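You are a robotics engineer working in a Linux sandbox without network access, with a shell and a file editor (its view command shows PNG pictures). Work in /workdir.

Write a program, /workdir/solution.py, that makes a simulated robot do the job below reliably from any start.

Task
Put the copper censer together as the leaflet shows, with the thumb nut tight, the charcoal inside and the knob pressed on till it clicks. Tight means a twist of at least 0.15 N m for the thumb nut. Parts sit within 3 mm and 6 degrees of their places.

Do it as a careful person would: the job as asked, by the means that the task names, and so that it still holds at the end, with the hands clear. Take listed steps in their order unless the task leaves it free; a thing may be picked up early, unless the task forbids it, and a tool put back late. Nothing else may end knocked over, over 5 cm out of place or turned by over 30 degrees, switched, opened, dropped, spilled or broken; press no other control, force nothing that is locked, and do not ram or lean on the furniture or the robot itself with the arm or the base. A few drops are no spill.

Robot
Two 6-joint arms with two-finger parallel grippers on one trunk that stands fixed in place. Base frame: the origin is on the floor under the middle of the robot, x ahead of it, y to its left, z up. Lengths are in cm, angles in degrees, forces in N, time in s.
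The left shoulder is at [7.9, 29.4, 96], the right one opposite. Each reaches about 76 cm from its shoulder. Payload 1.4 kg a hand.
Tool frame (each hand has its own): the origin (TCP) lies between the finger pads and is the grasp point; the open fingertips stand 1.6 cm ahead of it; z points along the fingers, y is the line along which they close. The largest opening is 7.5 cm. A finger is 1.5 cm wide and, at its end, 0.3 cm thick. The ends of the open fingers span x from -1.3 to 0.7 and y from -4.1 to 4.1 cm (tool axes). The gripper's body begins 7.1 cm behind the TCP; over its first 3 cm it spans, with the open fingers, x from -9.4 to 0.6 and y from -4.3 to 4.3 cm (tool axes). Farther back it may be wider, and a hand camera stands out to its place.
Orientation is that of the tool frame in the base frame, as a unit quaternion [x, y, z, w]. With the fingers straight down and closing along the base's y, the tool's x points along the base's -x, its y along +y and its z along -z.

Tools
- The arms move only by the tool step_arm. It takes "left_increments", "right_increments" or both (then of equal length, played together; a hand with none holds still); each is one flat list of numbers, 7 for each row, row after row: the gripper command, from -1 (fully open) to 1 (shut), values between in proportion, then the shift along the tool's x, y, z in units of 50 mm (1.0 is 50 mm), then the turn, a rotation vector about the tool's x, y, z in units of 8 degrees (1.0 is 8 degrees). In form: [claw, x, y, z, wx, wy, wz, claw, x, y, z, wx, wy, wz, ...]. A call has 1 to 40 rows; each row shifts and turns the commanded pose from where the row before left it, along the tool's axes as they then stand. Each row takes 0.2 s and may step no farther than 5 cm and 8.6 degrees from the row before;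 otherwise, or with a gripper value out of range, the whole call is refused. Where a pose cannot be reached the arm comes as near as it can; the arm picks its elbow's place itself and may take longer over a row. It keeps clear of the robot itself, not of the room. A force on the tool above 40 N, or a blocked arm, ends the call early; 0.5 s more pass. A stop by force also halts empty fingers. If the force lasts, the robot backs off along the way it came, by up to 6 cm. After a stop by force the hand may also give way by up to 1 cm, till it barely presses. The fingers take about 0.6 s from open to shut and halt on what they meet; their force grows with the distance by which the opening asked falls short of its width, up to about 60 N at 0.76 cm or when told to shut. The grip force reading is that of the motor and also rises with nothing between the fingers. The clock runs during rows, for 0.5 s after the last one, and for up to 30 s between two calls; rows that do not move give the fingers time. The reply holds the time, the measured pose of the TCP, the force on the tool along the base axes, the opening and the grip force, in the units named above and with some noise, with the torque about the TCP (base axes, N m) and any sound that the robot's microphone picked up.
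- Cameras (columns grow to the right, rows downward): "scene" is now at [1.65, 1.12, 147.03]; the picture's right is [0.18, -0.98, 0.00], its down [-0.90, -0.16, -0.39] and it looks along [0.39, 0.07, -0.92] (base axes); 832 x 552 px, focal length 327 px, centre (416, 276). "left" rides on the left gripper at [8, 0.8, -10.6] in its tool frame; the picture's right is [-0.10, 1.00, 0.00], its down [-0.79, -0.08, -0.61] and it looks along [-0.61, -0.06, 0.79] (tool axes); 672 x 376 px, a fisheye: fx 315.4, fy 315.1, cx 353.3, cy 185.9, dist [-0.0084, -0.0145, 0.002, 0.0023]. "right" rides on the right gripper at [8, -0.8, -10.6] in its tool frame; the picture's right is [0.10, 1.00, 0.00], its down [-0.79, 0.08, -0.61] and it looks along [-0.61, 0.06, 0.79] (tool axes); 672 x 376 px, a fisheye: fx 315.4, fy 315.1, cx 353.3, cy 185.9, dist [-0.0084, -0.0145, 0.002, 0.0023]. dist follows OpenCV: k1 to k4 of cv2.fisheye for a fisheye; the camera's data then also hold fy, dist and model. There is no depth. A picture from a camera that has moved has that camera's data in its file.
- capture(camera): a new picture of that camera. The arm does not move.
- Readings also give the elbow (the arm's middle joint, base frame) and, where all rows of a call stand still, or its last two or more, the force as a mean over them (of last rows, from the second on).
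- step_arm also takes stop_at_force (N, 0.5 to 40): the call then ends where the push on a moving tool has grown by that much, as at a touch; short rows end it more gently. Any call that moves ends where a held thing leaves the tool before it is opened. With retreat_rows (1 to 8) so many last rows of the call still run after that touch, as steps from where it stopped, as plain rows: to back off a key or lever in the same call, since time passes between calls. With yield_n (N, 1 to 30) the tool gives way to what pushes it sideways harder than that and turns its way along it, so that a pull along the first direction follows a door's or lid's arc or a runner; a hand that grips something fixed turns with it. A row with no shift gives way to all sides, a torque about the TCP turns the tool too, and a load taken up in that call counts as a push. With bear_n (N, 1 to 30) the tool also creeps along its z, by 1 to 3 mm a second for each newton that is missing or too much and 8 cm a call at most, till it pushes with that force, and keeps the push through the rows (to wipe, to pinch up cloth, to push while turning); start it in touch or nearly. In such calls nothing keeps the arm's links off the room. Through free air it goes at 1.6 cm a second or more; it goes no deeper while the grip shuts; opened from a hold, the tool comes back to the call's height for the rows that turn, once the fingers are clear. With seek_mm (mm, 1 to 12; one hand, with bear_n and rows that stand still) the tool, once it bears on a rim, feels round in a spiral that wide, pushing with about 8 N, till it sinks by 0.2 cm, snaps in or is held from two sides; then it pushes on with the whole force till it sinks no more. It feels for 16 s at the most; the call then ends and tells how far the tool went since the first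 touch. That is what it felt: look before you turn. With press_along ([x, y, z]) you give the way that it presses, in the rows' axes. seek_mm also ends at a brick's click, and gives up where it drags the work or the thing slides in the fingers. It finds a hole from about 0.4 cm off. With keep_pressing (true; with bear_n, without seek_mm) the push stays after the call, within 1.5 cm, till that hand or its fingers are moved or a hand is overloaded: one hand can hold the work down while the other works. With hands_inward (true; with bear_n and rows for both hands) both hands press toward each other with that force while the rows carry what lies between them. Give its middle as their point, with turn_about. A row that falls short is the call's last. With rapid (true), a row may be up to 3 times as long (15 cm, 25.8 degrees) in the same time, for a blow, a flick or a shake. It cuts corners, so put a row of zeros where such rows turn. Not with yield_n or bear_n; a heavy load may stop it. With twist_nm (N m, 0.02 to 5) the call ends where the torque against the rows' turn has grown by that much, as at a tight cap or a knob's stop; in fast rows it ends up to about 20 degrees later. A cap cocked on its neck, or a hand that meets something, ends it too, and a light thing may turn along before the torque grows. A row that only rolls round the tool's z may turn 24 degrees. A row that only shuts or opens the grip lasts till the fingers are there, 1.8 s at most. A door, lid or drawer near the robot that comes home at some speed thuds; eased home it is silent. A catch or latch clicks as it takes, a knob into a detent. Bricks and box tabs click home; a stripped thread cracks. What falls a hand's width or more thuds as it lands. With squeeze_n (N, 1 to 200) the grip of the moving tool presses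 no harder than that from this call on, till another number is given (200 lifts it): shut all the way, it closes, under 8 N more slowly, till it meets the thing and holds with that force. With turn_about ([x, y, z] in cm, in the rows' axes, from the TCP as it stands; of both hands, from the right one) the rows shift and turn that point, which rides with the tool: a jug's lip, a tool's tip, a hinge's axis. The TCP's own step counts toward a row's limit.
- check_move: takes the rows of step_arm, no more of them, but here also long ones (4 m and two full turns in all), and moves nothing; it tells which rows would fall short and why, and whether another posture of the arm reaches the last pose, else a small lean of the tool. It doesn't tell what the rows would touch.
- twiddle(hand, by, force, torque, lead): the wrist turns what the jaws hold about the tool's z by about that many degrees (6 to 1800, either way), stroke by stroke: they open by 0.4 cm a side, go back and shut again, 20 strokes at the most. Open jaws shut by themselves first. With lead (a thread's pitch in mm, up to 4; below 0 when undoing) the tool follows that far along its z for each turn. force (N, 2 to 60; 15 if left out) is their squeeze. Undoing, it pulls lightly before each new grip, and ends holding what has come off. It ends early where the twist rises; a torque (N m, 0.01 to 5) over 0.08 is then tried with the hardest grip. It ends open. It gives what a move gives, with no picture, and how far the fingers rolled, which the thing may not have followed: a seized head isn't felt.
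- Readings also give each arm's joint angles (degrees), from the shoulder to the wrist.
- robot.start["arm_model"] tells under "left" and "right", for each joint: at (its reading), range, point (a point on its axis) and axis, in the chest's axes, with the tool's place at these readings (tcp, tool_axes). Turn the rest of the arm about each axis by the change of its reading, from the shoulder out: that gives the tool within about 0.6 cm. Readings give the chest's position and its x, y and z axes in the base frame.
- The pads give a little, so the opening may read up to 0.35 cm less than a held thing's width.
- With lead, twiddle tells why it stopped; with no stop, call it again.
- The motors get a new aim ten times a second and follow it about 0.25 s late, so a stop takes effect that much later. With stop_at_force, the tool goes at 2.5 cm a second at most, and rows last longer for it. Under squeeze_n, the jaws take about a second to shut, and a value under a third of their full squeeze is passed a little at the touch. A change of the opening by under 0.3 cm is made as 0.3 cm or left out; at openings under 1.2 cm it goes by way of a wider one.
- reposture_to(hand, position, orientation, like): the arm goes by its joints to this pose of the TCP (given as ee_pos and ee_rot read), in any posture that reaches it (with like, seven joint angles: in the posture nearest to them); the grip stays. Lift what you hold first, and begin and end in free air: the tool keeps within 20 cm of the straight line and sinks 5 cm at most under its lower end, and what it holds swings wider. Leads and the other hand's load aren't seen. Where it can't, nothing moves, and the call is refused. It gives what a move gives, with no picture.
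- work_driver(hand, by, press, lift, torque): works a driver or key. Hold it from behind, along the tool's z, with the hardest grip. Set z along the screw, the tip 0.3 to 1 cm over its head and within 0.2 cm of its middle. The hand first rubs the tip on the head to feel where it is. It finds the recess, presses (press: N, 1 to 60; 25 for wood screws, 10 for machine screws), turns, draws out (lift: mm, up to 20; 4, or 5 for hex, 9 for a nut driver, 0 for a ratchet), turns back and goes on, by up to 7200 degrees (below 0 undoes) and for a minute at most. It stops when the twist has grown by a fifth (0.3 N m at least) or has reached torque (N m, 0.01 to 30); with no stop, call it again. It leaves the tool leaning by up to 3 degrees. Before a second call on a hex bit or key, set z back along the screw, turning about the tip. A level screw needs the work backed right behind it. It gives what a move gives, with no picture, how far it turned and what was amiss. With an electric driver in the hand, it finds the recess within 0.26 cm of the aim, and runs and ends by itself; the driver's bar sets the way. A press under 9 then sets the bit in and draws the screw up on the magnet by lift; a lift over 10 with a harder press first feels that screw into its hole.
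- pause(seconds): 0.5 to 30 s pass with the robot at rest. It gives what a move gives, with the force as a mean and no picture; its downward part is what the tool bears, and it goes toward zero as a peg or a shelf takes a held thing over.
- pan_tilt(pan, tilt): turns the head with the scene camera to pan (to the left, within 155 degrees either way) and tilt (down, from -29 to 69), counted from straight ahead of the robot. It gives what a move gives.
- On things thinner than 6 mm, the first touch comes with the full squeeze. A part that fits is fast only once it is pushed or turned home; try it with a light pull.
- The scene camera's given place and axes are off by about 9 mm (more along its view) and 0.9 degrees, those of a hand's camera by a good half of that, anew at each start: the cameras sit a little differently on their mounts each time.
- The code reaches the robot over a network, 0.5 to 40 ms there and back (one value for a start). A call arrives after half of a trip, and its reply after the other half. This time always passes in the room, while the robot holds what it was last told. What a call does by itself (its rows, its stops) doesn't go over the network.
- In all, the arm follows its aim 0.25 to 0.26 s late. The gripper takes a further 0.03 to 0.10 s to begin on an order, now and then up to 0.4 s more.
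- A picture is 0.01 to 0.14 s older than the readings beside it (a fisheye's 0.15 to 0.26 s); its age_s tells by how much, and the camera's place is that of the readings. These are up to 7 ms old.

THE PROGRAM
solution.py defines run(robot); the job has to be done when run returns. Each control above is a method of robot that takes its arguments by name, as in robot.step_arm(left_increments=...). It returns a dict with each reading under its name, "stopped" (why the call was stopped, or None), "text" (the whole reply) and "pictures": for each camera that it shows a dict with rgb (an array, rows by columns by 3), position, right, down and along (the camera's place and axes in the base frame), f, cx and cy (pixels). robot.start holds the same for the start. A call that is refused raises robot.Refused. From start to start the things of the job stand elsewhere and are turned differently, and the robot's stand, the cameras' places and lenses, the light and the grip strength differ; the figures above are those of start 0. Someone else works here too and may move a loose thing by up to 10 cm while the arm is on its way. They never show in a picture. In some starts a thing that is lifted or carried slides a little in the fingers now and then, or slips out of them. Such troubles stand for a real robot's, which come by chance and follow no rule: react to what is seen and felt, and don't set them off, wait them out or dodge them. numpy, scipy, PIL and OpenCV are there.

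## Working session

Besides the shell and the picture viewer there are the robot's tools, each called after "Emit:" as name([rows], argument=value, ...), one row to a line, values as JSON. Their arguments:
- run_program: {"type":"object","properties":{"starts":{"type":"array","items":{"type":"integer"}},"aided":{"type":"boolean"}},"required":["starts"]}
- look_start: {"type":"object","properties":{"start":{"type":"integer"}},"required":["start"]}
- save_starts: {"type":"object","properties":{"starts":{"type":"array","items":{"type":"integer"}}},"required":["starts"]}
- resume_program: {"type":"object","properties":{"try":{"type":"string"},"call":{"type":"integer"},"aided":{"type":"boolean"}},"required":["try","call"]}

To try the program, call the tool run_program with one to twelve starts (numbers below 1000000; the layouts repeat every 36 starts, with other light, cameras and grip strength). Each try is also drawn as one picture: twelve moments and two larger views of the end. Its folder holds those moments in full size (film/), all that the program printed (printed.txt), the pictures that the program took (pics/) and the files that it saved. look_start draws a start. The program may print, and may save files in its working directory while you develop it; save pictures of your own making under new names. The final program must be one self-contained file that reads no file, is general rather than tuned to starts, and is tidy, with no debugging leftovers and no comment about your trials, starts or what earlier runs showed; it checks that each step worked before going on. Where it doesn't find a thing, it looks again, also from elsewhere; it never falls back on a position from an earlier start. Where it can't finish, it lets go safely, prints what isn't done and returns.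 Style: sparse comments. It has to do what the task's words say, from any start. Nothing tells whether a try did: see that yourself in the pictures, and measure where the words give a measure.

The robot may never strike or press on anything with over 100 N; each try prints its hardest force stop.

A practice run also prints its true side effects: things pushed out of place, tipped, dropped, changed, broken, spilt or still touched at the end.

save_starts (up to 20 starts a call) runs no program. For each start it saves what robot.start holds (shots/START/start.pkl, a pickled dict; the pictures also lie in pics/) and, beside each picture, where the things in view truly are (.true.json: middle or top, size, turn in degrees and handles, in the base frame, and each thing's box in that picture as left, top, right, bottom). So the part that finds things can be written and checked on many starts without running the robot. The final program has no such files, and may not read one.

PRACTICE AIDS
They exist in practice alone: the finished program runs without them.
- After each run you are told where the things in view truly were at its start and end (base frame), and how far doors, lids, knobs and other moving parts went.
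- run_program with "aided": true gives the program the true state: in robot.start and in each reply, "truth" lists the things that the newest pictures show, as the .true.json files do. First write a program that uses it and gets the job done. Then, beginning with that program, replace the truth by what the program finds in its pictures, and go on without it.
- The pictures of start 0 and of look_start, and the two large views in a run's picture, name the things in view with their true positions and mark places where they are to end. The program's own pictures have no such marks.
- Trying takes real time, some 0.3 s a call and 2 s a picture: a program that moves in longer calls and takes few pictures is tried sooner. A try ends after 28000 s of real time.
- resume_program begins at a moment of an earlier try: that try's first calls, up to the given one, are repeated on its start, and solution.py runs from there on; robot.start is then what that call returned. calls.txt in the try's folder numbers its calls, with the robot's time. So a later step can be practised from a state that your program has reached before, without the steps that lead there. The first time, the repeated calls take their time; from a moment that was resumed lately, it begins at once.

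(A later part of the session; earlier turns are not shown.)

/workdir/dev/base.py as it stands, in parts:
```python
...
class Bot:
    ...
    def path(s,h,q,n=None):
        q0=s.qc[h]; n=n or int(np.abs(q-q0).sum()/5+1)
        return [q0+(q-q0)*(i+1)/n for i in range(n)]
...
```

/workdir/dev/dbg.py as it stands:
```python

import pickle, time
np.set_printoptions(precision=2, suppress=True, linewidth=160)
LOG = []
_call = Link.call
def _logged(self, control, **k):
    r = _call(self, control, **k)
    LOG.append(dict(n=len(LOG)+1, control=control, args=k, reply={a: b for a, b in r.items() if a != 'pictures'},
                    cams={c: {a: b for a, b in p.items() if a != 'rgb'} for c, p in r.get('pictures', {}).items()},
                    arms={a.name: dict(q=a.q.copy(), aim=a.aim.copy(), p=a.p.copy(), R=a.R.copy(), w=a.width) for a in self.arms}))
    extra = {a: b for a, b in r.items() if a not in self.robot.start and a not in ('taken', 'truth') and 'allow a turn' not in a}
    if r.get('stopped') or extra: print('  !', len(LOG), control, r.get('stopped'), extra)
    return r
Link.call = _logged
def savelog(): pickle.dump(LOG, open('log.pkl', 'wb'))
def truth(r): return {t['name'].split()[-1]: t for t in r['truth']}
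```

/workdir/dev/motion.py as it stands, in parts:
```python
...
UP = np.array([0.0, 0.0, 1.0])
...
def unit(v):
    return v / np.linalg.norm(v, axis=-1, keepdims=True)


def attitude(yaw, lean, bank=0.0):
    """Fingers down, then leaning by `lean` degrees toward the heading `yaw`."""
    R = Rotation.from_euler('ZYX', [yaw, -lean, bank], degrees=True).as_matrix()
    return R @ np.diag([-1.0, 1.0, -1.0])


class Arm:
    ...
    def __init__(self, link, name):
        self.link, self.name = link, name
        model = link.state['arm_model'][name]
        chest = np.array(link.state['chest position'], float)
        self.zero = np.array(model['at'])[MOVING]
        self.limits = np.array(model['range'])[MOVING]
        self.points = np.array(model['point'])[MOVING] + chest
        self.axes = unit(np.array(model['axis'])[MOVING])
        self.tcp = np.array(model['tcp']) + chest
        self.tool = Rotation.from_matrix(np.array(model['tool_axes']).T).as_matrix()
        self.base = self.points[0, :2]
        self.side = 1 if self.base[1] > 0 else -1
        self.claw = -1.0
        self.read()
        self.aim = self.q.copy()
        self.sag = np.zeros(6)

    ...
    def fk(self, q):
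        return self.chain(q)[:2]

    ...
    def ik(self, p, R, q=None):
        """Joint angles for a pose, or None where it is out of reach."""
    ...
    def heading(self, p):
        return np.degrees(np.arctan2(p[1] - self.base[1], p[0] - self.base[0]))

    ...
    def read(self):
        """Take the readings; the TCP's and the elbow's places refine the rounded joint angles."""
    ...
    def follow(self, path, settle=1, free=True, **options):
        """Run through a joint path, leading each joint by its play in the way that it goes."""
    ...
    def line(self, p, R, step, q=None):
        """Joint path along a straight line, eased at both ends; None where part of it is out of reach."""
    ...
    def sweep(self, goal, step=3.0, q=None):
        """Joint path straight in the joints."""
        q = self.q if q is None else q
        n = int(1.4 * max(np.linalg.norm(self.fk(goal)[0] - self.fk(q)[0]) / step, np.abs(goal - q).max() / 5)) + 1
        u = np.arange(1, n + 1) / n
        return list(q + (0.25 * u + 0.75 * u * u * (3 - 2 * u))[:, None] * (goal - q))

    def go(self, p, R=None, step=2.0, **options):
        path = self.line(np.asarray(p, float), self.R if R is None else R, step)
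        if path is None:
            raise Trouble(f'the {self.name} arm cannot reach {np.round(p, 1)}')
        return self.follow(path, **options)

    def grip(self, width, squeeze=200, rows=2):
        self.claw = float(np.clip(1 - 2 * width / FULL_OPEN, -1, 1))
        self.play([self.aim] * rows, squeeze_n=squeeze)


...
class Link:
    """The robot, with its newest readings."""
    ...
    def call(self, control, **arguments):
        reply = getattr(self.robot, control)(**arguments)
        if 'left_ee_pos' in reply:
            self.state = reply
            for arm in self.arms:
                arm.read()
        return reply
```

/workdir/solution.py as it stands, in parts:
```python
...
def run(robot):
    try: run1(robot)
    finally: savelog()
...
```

View /workdir/pics/m1.png

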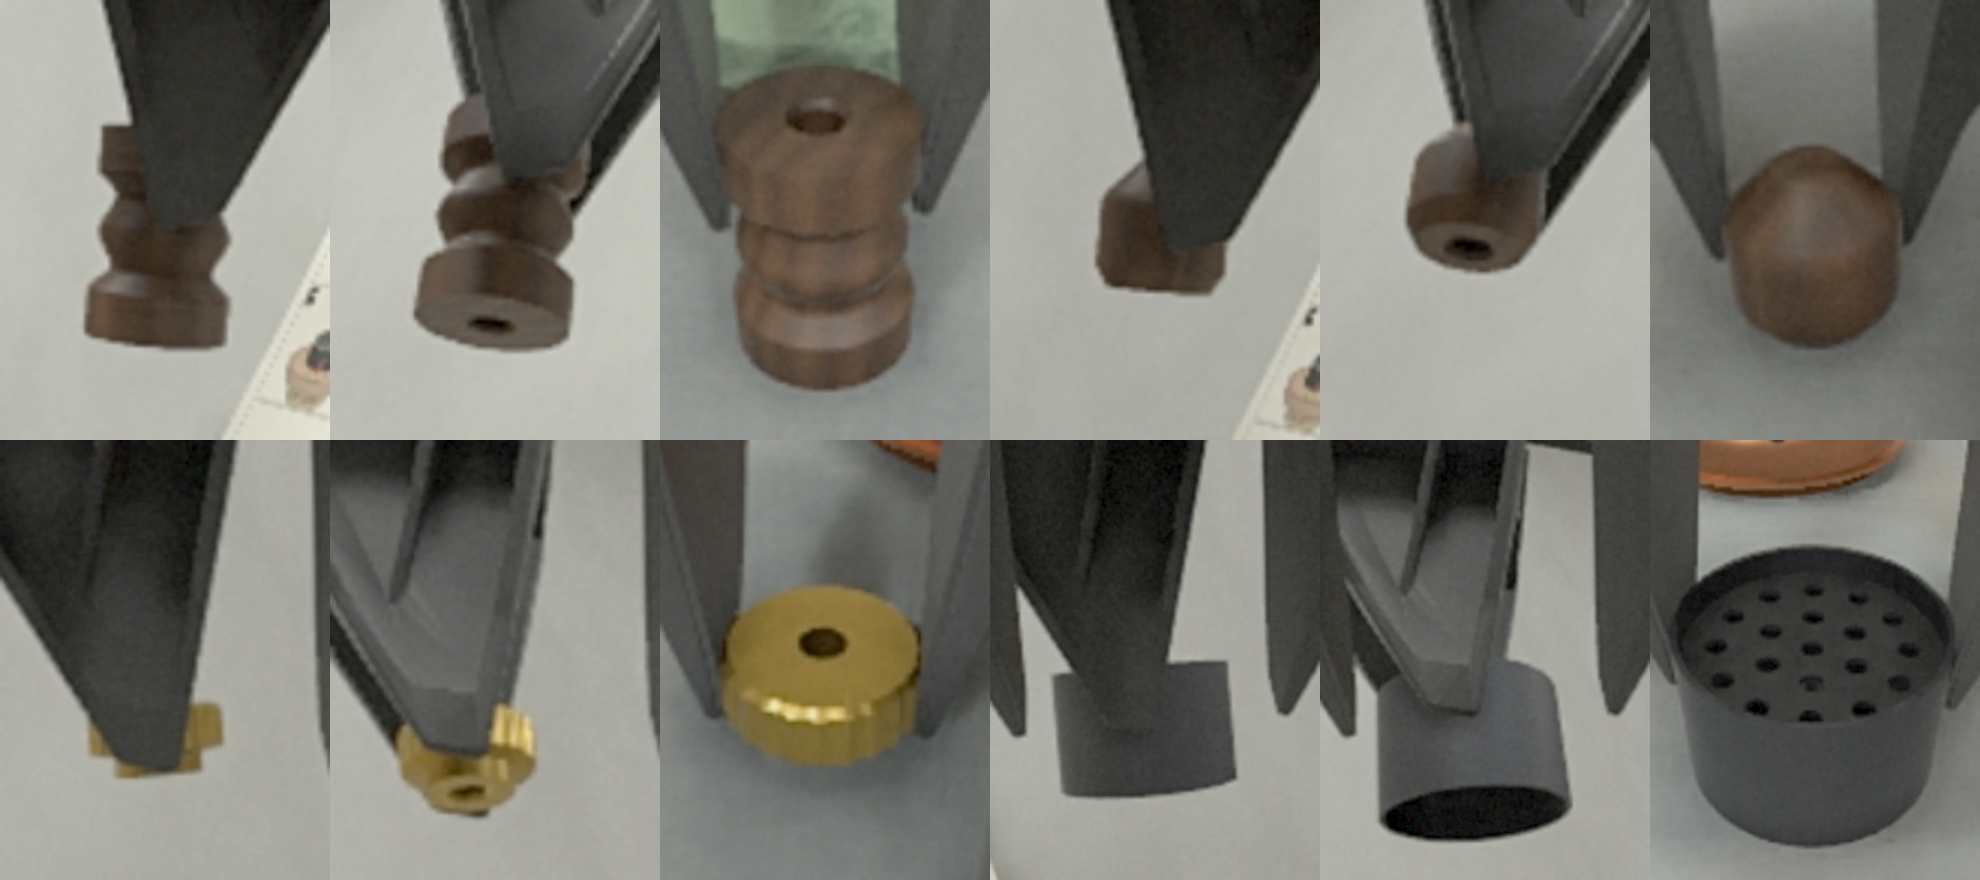

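View /workdir/pics/m2.png

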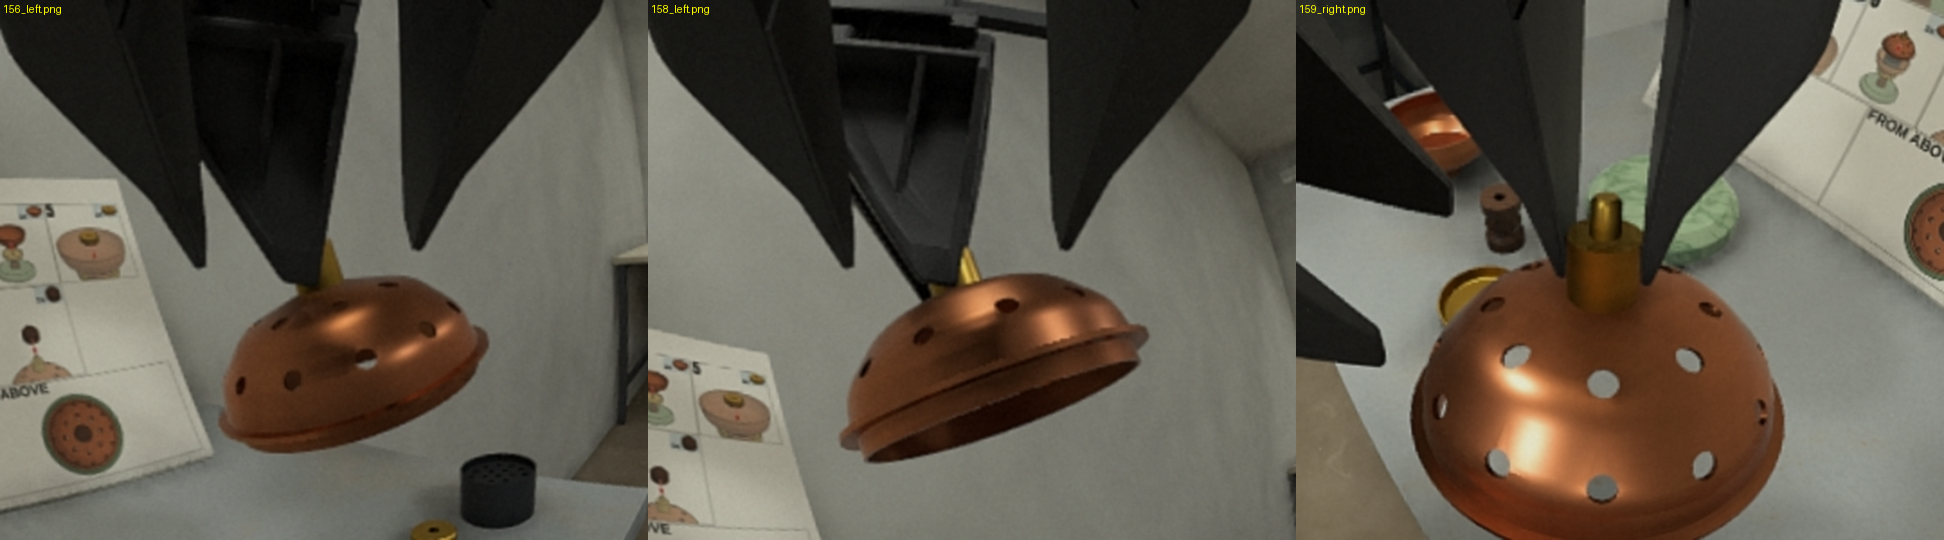

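```bash
cd /workdir
cat > dev/vision.py <<'E'


class Camera:
    """A picture with the place of the camera that took it."""

    def __init__(self, shot):
        self.rgb = np.asarray(shot['rgb'], np.float32)
        self.size = np.array(self.rgb.shape[1::-1])
        self.at = np.array(shot['position'], float)
        self.R = Rotation.from_matrix(np.array([shot['right'], shot['down'], shot['along']]).T).as_matrix()
        self.f = np.array([shot['f'], shot.get('fy', shot['f'])])
        self.centre = np.array([shot['cx'], shot['cy']])
        self.dist = np.array(shot['dist']) if shot.get('model') == 'fisheye' else None

    def bend(self, angle):
        return angle * (1 + sum(k * angle ** (2 * i + 2) for i, k in enumerate(self.dist)))

    def project(self, points):
        c = (points - self.at) @ self.R
        if self.dist is None:
            return c[..., :2] / np.maximum(c[..., 2:], 1e-3) * self.f + self.centre
        r = np.maximum(np.hypot(c[..., :1], c[..., 1:2]), 1e-9)
        return c[..., :2] / r * self.bend(np.minimum(np.arctan2(r, c[..., 2:]), 1.5)) * self.f + self.centre

    def rays(self, pixels):
        m = (pixels - self.centre) / self.f
        if self.dist is None:
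            return unit(np.concatenate([m, np.ones_like(m[..., :1])], -1)) @ self.R.T
        r = np.maximum(np.linalg.norm(m, axis=-1, keepdims=True), 1e-9)
        angle = r.copy()
        for _ in range(6):
            angle += r - self.bend(angle)
        return np.concatenate([m / r * np.sin(angle), np.cos(angle)], -1) @ self.R.T

    def sees(self, pixels, margin=3):
        inside = np.all((pixels >= margin) & (pixels < self.size - margin), -1)
        if self.dist is not None:
            inside &= np.linalg.norm((pixels - self.centre) / self.f, axis=-1) < 1.03
        return inside


def sample(image, pixels):
    pixels = pixels.astype(np.float32)
    return cv2.remap(image, pixels[..., 0], pixels[..., 1], cv2.INTER_LINEAR, borderMode=cv2.BORDER_REPLICATE)


class Shape:
    """A solid of revolution. Each piece is a material with its profile (r, z), run with the solid on the left."""

    def __init__(self, *pieces, creases=()):
        a, b, stuff, joined = [], [], [], []
        for material, profile in pieces:
            profile = np.array(profile, float).reshape(-1, 2)
            a += list(profile[:-1])
            b += list(profile[1:])
            stuff += [material] * (len(profile) - 1)
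            joined += [True] * (len(profile) - 2) + [False]
        self.pieces, self.creases = pieces, np.array(creases, float).reshape(-1, 2)
        self.a, self.b, self.stuff = np.array(a), np.array(b), np.array(stuff)
        self.run = unit(self.b - self.a)
        self.normal = np.c_[self.run[:, 1], -self.run[:, 0]]
        self.radius, self.height = np.maximum(self.a, self.b).max(0)
        self.corners = [i for i in np.flatnonzero(joined) if self.run[i] @ self.normal[i + 1] > 0]

    def hit(self, eye, rays):
        """Distance along each ray to the surface and the piece of the profile that it meets; in the shape's frame."""
        d = rays[:, None, :]
        nr, nz = self.normal.T
        c = (self.normal * self.a).sum(1)
        g0, g1 = c - nz * eye[2], -nz * d[..., 2]
        A = nr ** 2 * (d[..., 0] ** 2 + d[..., 1] ** 2) - g1 ** 2
        B = nr ** 2 * (d[..., 0] * eye[0] + d[..., 1] * eye[1]) - g0 * g1
        C = nr ** 2 * (eye[0] ** 2 + eye[1] ** 2) - g0 ** 2
        square = np.where(np.abs(nr) < 1e-6, 0, B * B - A * C)
        root = np.sqrt(np.maximum(square, 0))
        best = np.full(A.shape, np.inf)
        for sign in (-1, 1):
            t = (-B + sign * root) / np.where(np.abs(A) < 1e-12, 1e-12, A)
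            r = np.hypot(eye[0] + t * d[..., 0], eye[1] + t * d[..., 1]) - self.a[:, 0]
            z = eye[2] + t * d[..., 2] - self.a[:, 1]
            along = r * self.run[:, 0] + z * self.run[:, 1]
            on = (square >= 0) & (t > 0) & (np.abs(r * nr + z * nz) < 1e-4)
            on &= (along >= 0) & (along <= np.linalg.norm(self.b - self.a, axis=1))
            best = np.where(on, np.minimum(best, t), best)
        return best.min(1), best.argmin(1)

    def edges(self, eye, gap):
        """Points where an edge may show, with tangent, outward way, piece of the profile and whether it is a crease."""
        rho, phi0 = max(np.hypot(eye[0], eye[1]), 1e-6), np.arctan2(eye[1], eye[0])
        nr, nz = self.normal.T
        level = nr * self.a[:, 0] - nz * (eye[2] - self.a[:, 1])
        out = []

        def add(r, z, phi, n, circle, i, crease):
            c, s, o = np.cos(phi + phi0), np.sin(phi + phi0), np.ones_like(phi)
            tangent = [-s, c, 0 * o] if circle else [self.run[i, 0] * c, self.run[i, 0] * s, self.run[i, 1] * o]
            out.append(np.c_[r * c, r * s, z * o, *tangent, n[0] * c, n[0] * s, n[1] * o, i * o, crease * o])

        def around(r):
            n = max(12, int(2 * np.pi * r / gap))
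            return (np.arange(n) + 0.5) * 2 * np.pi / n

        for i in self.corners:
            phi = around(self.b[i, 0])
            phi = phi[(nr[i] * rho * np.cos(phi) > level[i]) != (nr[i + 1] * rho * np.cos(phi) > level[i + 1])]
            add(*self.b[i], phi, self.normal[i] + self.normal[i + 1], True, i, False)
        for i in np.flatnonzero((nr > 0.05) & (np.abs(level) < nr * rho)):
            n = int(np.linalg.norm(self.b[i] - self.a[i]) / gap + 0.5)
            r, z = (self.a[i] + (np.arange(n)[:, None] + 0.5) / max(n, 1) * (self.b[i] - self.a[i])).T
            for sign in (-1, 1):
                add(r, z, np.full(n, sign * np.arccos(level[i] / (nr[i] * rho))), self.normal[i], False, i, False)
        for r, z in self.creases:
            add(r, z, around(max(r, 0.6)), (-1, 0), True, np.linalg.norm(self.b - (r, z), axis=1).argmin(), True)
        out = np.vstack(out)
        return out[:, :3], out[:, 3:6], out[:, 6:9], out[:, 9].astype(int), out[:, 10] > 0


class Body:
    """A shape standing at `at` (the middle of its underside), with its axis along `up`."""

    def __init__(self, shape, at, up=UP):
        self.shape, self.at, self.up = shape, np.array(at, float), unit(np.array(up, float))

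    def axes(self):
        x = unit(np.cross([0.0, 1.0, 0.0] if abs(self.up[1]) < 0.9 else UP, self.up))
        return np.c_[x, np.cross(self.up, x), self.up]

    def point(self, height):
        return self.at + height * self.up

    def moved(self, R, shift):
        return Body(self.shape, R @ self.at + shift, R @ self.up)

    def hit(self, eye, rays):
        R = self.axes()
        return self.shape.hit((eye - self.at) @ R, rays @ R)

    def outline(self, cam, others=(), gap=2.5):
        """Visible edge points: in space, in the picture, their outward normals there, materials, and creases."""
        R = self.axes()
        pixel = np.linalg.norm(self.point(self.shape.height / 2) - cam.at) / cam.f[0]
        X, tangent, way, piece, crease = self.shape.edges((cam.at - self.at) @ R, gap * pixel)
        X, tangent, way = X @ R.T + self.at, tangent @ R.T, way @ R.T
        far = np.linalg.norm(X - cam.at, axis=1)
        out = unit(np.cross(tangent, X - cam.at))
        out *= np.where((out * way).sum(1) < 0, -1, 1)[:, None]
        keep = self.hit(cam.at, unit(X - cam.at + out * 0.004 * ~crease[:, None]))[0] > far - 0.12
        behind, what = self.hit(cam.at, unit(X + 1.5 * pixel * out - cam.at))
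        stuff = self.shape.stuff[piece]
        keep &= crease | np.isinf(behind) | (self.shape.stuff[what] != stuff)
        for other in others:
            for step in (-2, 2):
                behind, what = other.hit(cam.at, unit(X + step * pixel * out - cam.at))
                keep &= behind > far
                if step > 0:
                    keep &= crease | np.isinf(behind) | (other.shape.stuff[what] != stuff)
        uv = cam.project(X)
        along = unit(cam.project(X + 0.01 * tangent) - uv + 1e-12)
        normal = np.c_[along[:, 1], -along[:, 0]]
        normal *= np.sign(((cam.project(X + 0.01 * out) - uv) * normal).sum(1))[:, None]
        keep &= cam.sees(uv)
        return X[keep], uv[keep], normal[keep], stuff[keep], crease[keep]
E
cat > dev/shapes.py <<'E'


SHAPES = {
    'foot': Shape(('green', [0, 0, 5.6, 0, 5.6, 1.2, 4.8, 1.9, 0.3, 1.9]), ('brass', [0.3, 1.9, 0.3, 9.15, 0.18, 9.3, 0, 9.3])),
    'stem': Shape(('wood', [0.38, 0, 1.4, 0, 1.4, 0.8, 1.0, 1.3, 1.25, 1.8, 1.25, 2.2, 1.0, 2.7, 1.4, 3.2, 1.4, 4.0, 0.38, 4.0, 0.38, 0])),
    'dish': Shape(('brass', [0.38, 0, 2.8, 0, 2.88, 1.2, 2.7, 1.2, 2.6, 0.2, 0.38, 0.2, 0.38, 0])),
    'bowl': Shape(('copper', [0.38, 0, 1.5, 0, 1.5, 0.4, 1.1, 0.8, 1.1, 1.3, 2.8, 1.4, 4.0, 2.6, 4.65, 3.9, 4.85, 5.0, 4.6, 5.0, 4.4, 3.9, 3.8, 2.7, 2.7, 1.7, 0.38, 1.7, 0.38, 0])),
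    'nut': Shape(('brass', [0.3, 0, 0.9, 0, 0.9, 0.5, 1.33, 0.5, 1.33, 1.4, 0.3, 1.4, 0.3, 0])),
    'pan': Shape(('black', [0, 2.7, 2.3, 2.7, 2.3, 0, 2.48, 0, 2.48, 3.3, 2.3, 3.3, 2.3, 2.9, 0, 2.9])),
    'disc': Shape(('black', [0, 0, 1.55, 0, 1.65, 0.1, 1.65, 1.2, 1.55, 1.3, 0, 1.3])),
    'lid': Shape(('copper', [0, 0, 4.5, 0, 4.5, 0.6, 4.95, 0.6, 4.95, 0.8, 4.6, 0.8, 4.4, 1.8, 3.7, 2.9, 2.5, 3.7, 0.85, 4.1]), ('brass', [0.85, 4.1, 0.85, 5.6, 0.35, 5.6, 0.35, 6.35, 0.2, 6.5, 0, 6.5])),
    'knob': Shape(('wood', [0, 0, 0.95, 0, 1.22, 0.4, 1.22, 1.5, 0.5, 2.3, 0, 2.5])),
}
E
cat > dev/lib.py <<'E'
import os, sys, json, glob, pickle
from PIL import Image
for _f in ('motion','vision','shapes','sight'):
    if os.path.exists(f'/workdir/dev/{_f}.py'): exec(compile(open(f'/workdir/dev/{_f}.py').read(), _f+'.py', 'exec'))
np.set_printoptions(precision=2, suppress=True, linewidth=170)
def shot(f):
    s=json.load(open(f[:-4]+'.json')); s['rgb']=np.array(Image.open(f).convert('RGB')); return s
def truth_of(st):
    th={}
    for c in ['scene','left','right']:
        for t in json.load(open(f'/workdir/shots/{st%36}/pics/000_{c}.true.json'))['things']: th[t['name'].split()[-1]]=t
    return {k:np.r_[t['centre'][:2],74.] for k,t in th.items() if k!='leaflet'}
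def zoom(cam,bodies,size=330,pad=8,rot=True,gamma=.7,pts=None,box=None):
    O=[b.outline(cam,[o for o in bodies if o is not b]) for b in bodies]
    uv=np.vstack([o[1] for o in O]+[np.zeros((0,2))])
    if box is None:
        if not len(uv): return np.zeros((size,size,3),np.uint8)
        c=(uv.min(0)+uv.max(0))/2; h=(uv.max(0)-uv.min(0)).max()/2+pad
    else: c,h=np.array(box[:2]),box[2]
    s=size/2/h*(-1 if rot and cam.dist is not None else 1)
    M=np.array([[s,0,size/2-s*c[0]],[0,s,size/2-s*c[1]]])
    im=(255*(np.clip(cv2.warpAffine(cam.rgb,M,(size,size),flags=cv2.INTER_CUBIC),0,255)/255)**gamma).astype(np.uint8)
    for P,col in ((uv,(0,255,255)),(pts,(255,0,0))):
        if P is not None:
            for p in P@M[:,:2].T+M[:,2]: cv2.circle(im,tuple(int(v*16) for v in p),14,col,-1,cv2.LINE_AA,4)
    return im
def sheet(ims,cols,out='/workdir/pics/m1.png'):
    ims=list(ims)
    while len(ims)%cols: ims.append(np.zeros_like(ims[0]))
    Image.fromarray(np.vstack([np.hstack(ims[i:i+cols]) for i in range(0,len(ims),cols)])).save(out)
def label(im,t): cv2.putText(im,t,(3,13),0,.45,(255,255,0),1,cv2.LINE_AA); return im
E
cat > /tmp/a.py <<'E'
exec(open('/workdir/dev/lib.py').read())
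ims=[]
for st in range(0,12):
    cam=Camera(shot(f'shots/{st}/pics/000_scene.png')); T=truth_of(st)
    B=[Body(SHAPES[k],p) for k,p in T.items()]
    c=cam.project(np.array([48,0,74.]))
    im=zoom(cam,B,660,gamma=1,box=(*c,200))[130:500]
    ims.append(label(im.copy(),str(st)))
sheet(ims,3)
E
time python3 /tmp/a.py
```

```text
real	0m6.019s
user	0m4.388s
sys	0m0.402s
```

View /workdir/pics/m1.png

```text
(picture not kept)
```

```bash
cd /workdir
cat > dev/x2.py <<'E'

def run(robot):
    try: run1(robot)
    finally: savelog()
def run1(robot):
    L = Link(robot); l, r = L.arms
    def park(a):
        p = np.array([20, a.side*50, 100.]); a.follow(a.sweep(a.ik(p, attitude(a.heading(p), 15))))
    park(l); park(r)
    L.call('pan_tilt', pan=0, tilt=57)
    T = {k: np.array(t['centre']) for k, t in truth(L.call('capture', camera='scene')).items()}
    T.pop('leaflet', 0)
    rng = np.random.default_rng(int(T['foot'][0]*10))
    for a in (l, r):
        def view(p, yaw, lean):
            p = np.array(p, float)
            for ln in range(int(lean), 46, 5):
                q = a.ik(p, attitude(a.heading(p)+yaw, ln)); q2 = a.ik(np.r_[p[:2], max(p[2], 90)], attitude(a.heading(p)+yaw, ln))
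                if q is not None and q2 is not None: break
            else: return
            path = []
            if a.p[2] < 89.5: path += a.line(np.r_[a.p[:2], 90], a.R, 2.0) or []
            path += a.sweep(q2, q=path[-1] if path else None)
            if p[2] < 90: path += a.line(p, a.fk(q)[1], 2.0, q2)
            a.follow(path, settle=2); L.call('capture', camera=a.name)
        view([30, a.side*14, 96], 0, 10)
        for w in (0, 3.0, 7.5):
            a.grip(w, rows=5); L.call('capture', camera=a.name)
        for yaw, lean, z in ((0, 15, 88), (0, 0, 88), (50, 0, 88), (-50, 0, 88), (0, 30, 95), (0, 40, 88)):
            view([38, 0, z], yaw, lean)
        for n, p in T.items():
            if p[1]*a.side < 0 and n != 'foot': continue
            d = unit(p[:2]-a.base); lean = rng.choice([10, 25, 40])
            c = p[:2]-(d*4 if n in ('foot', 'bowl', 'lid') else 0)
            near = min(np.linalg.norm(T[k][:2]-(c-d*s)) for k in ('foot', 'bowl', 'lid') if k != n and k in T for s in (0, 13))
            view([*c, 86.5 if near < 10 or n == 'foot' else 83 if n in ('bowl', 'lid') else 81], 0, lean)
        a.go(np.r_[a.p[:2], 90]); park(a)
    L.call('capture', camera='scene')
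E
cat dev/motion.py dev/dbg.py dev/x2.py > solution.py
```

```text
(no output)
```

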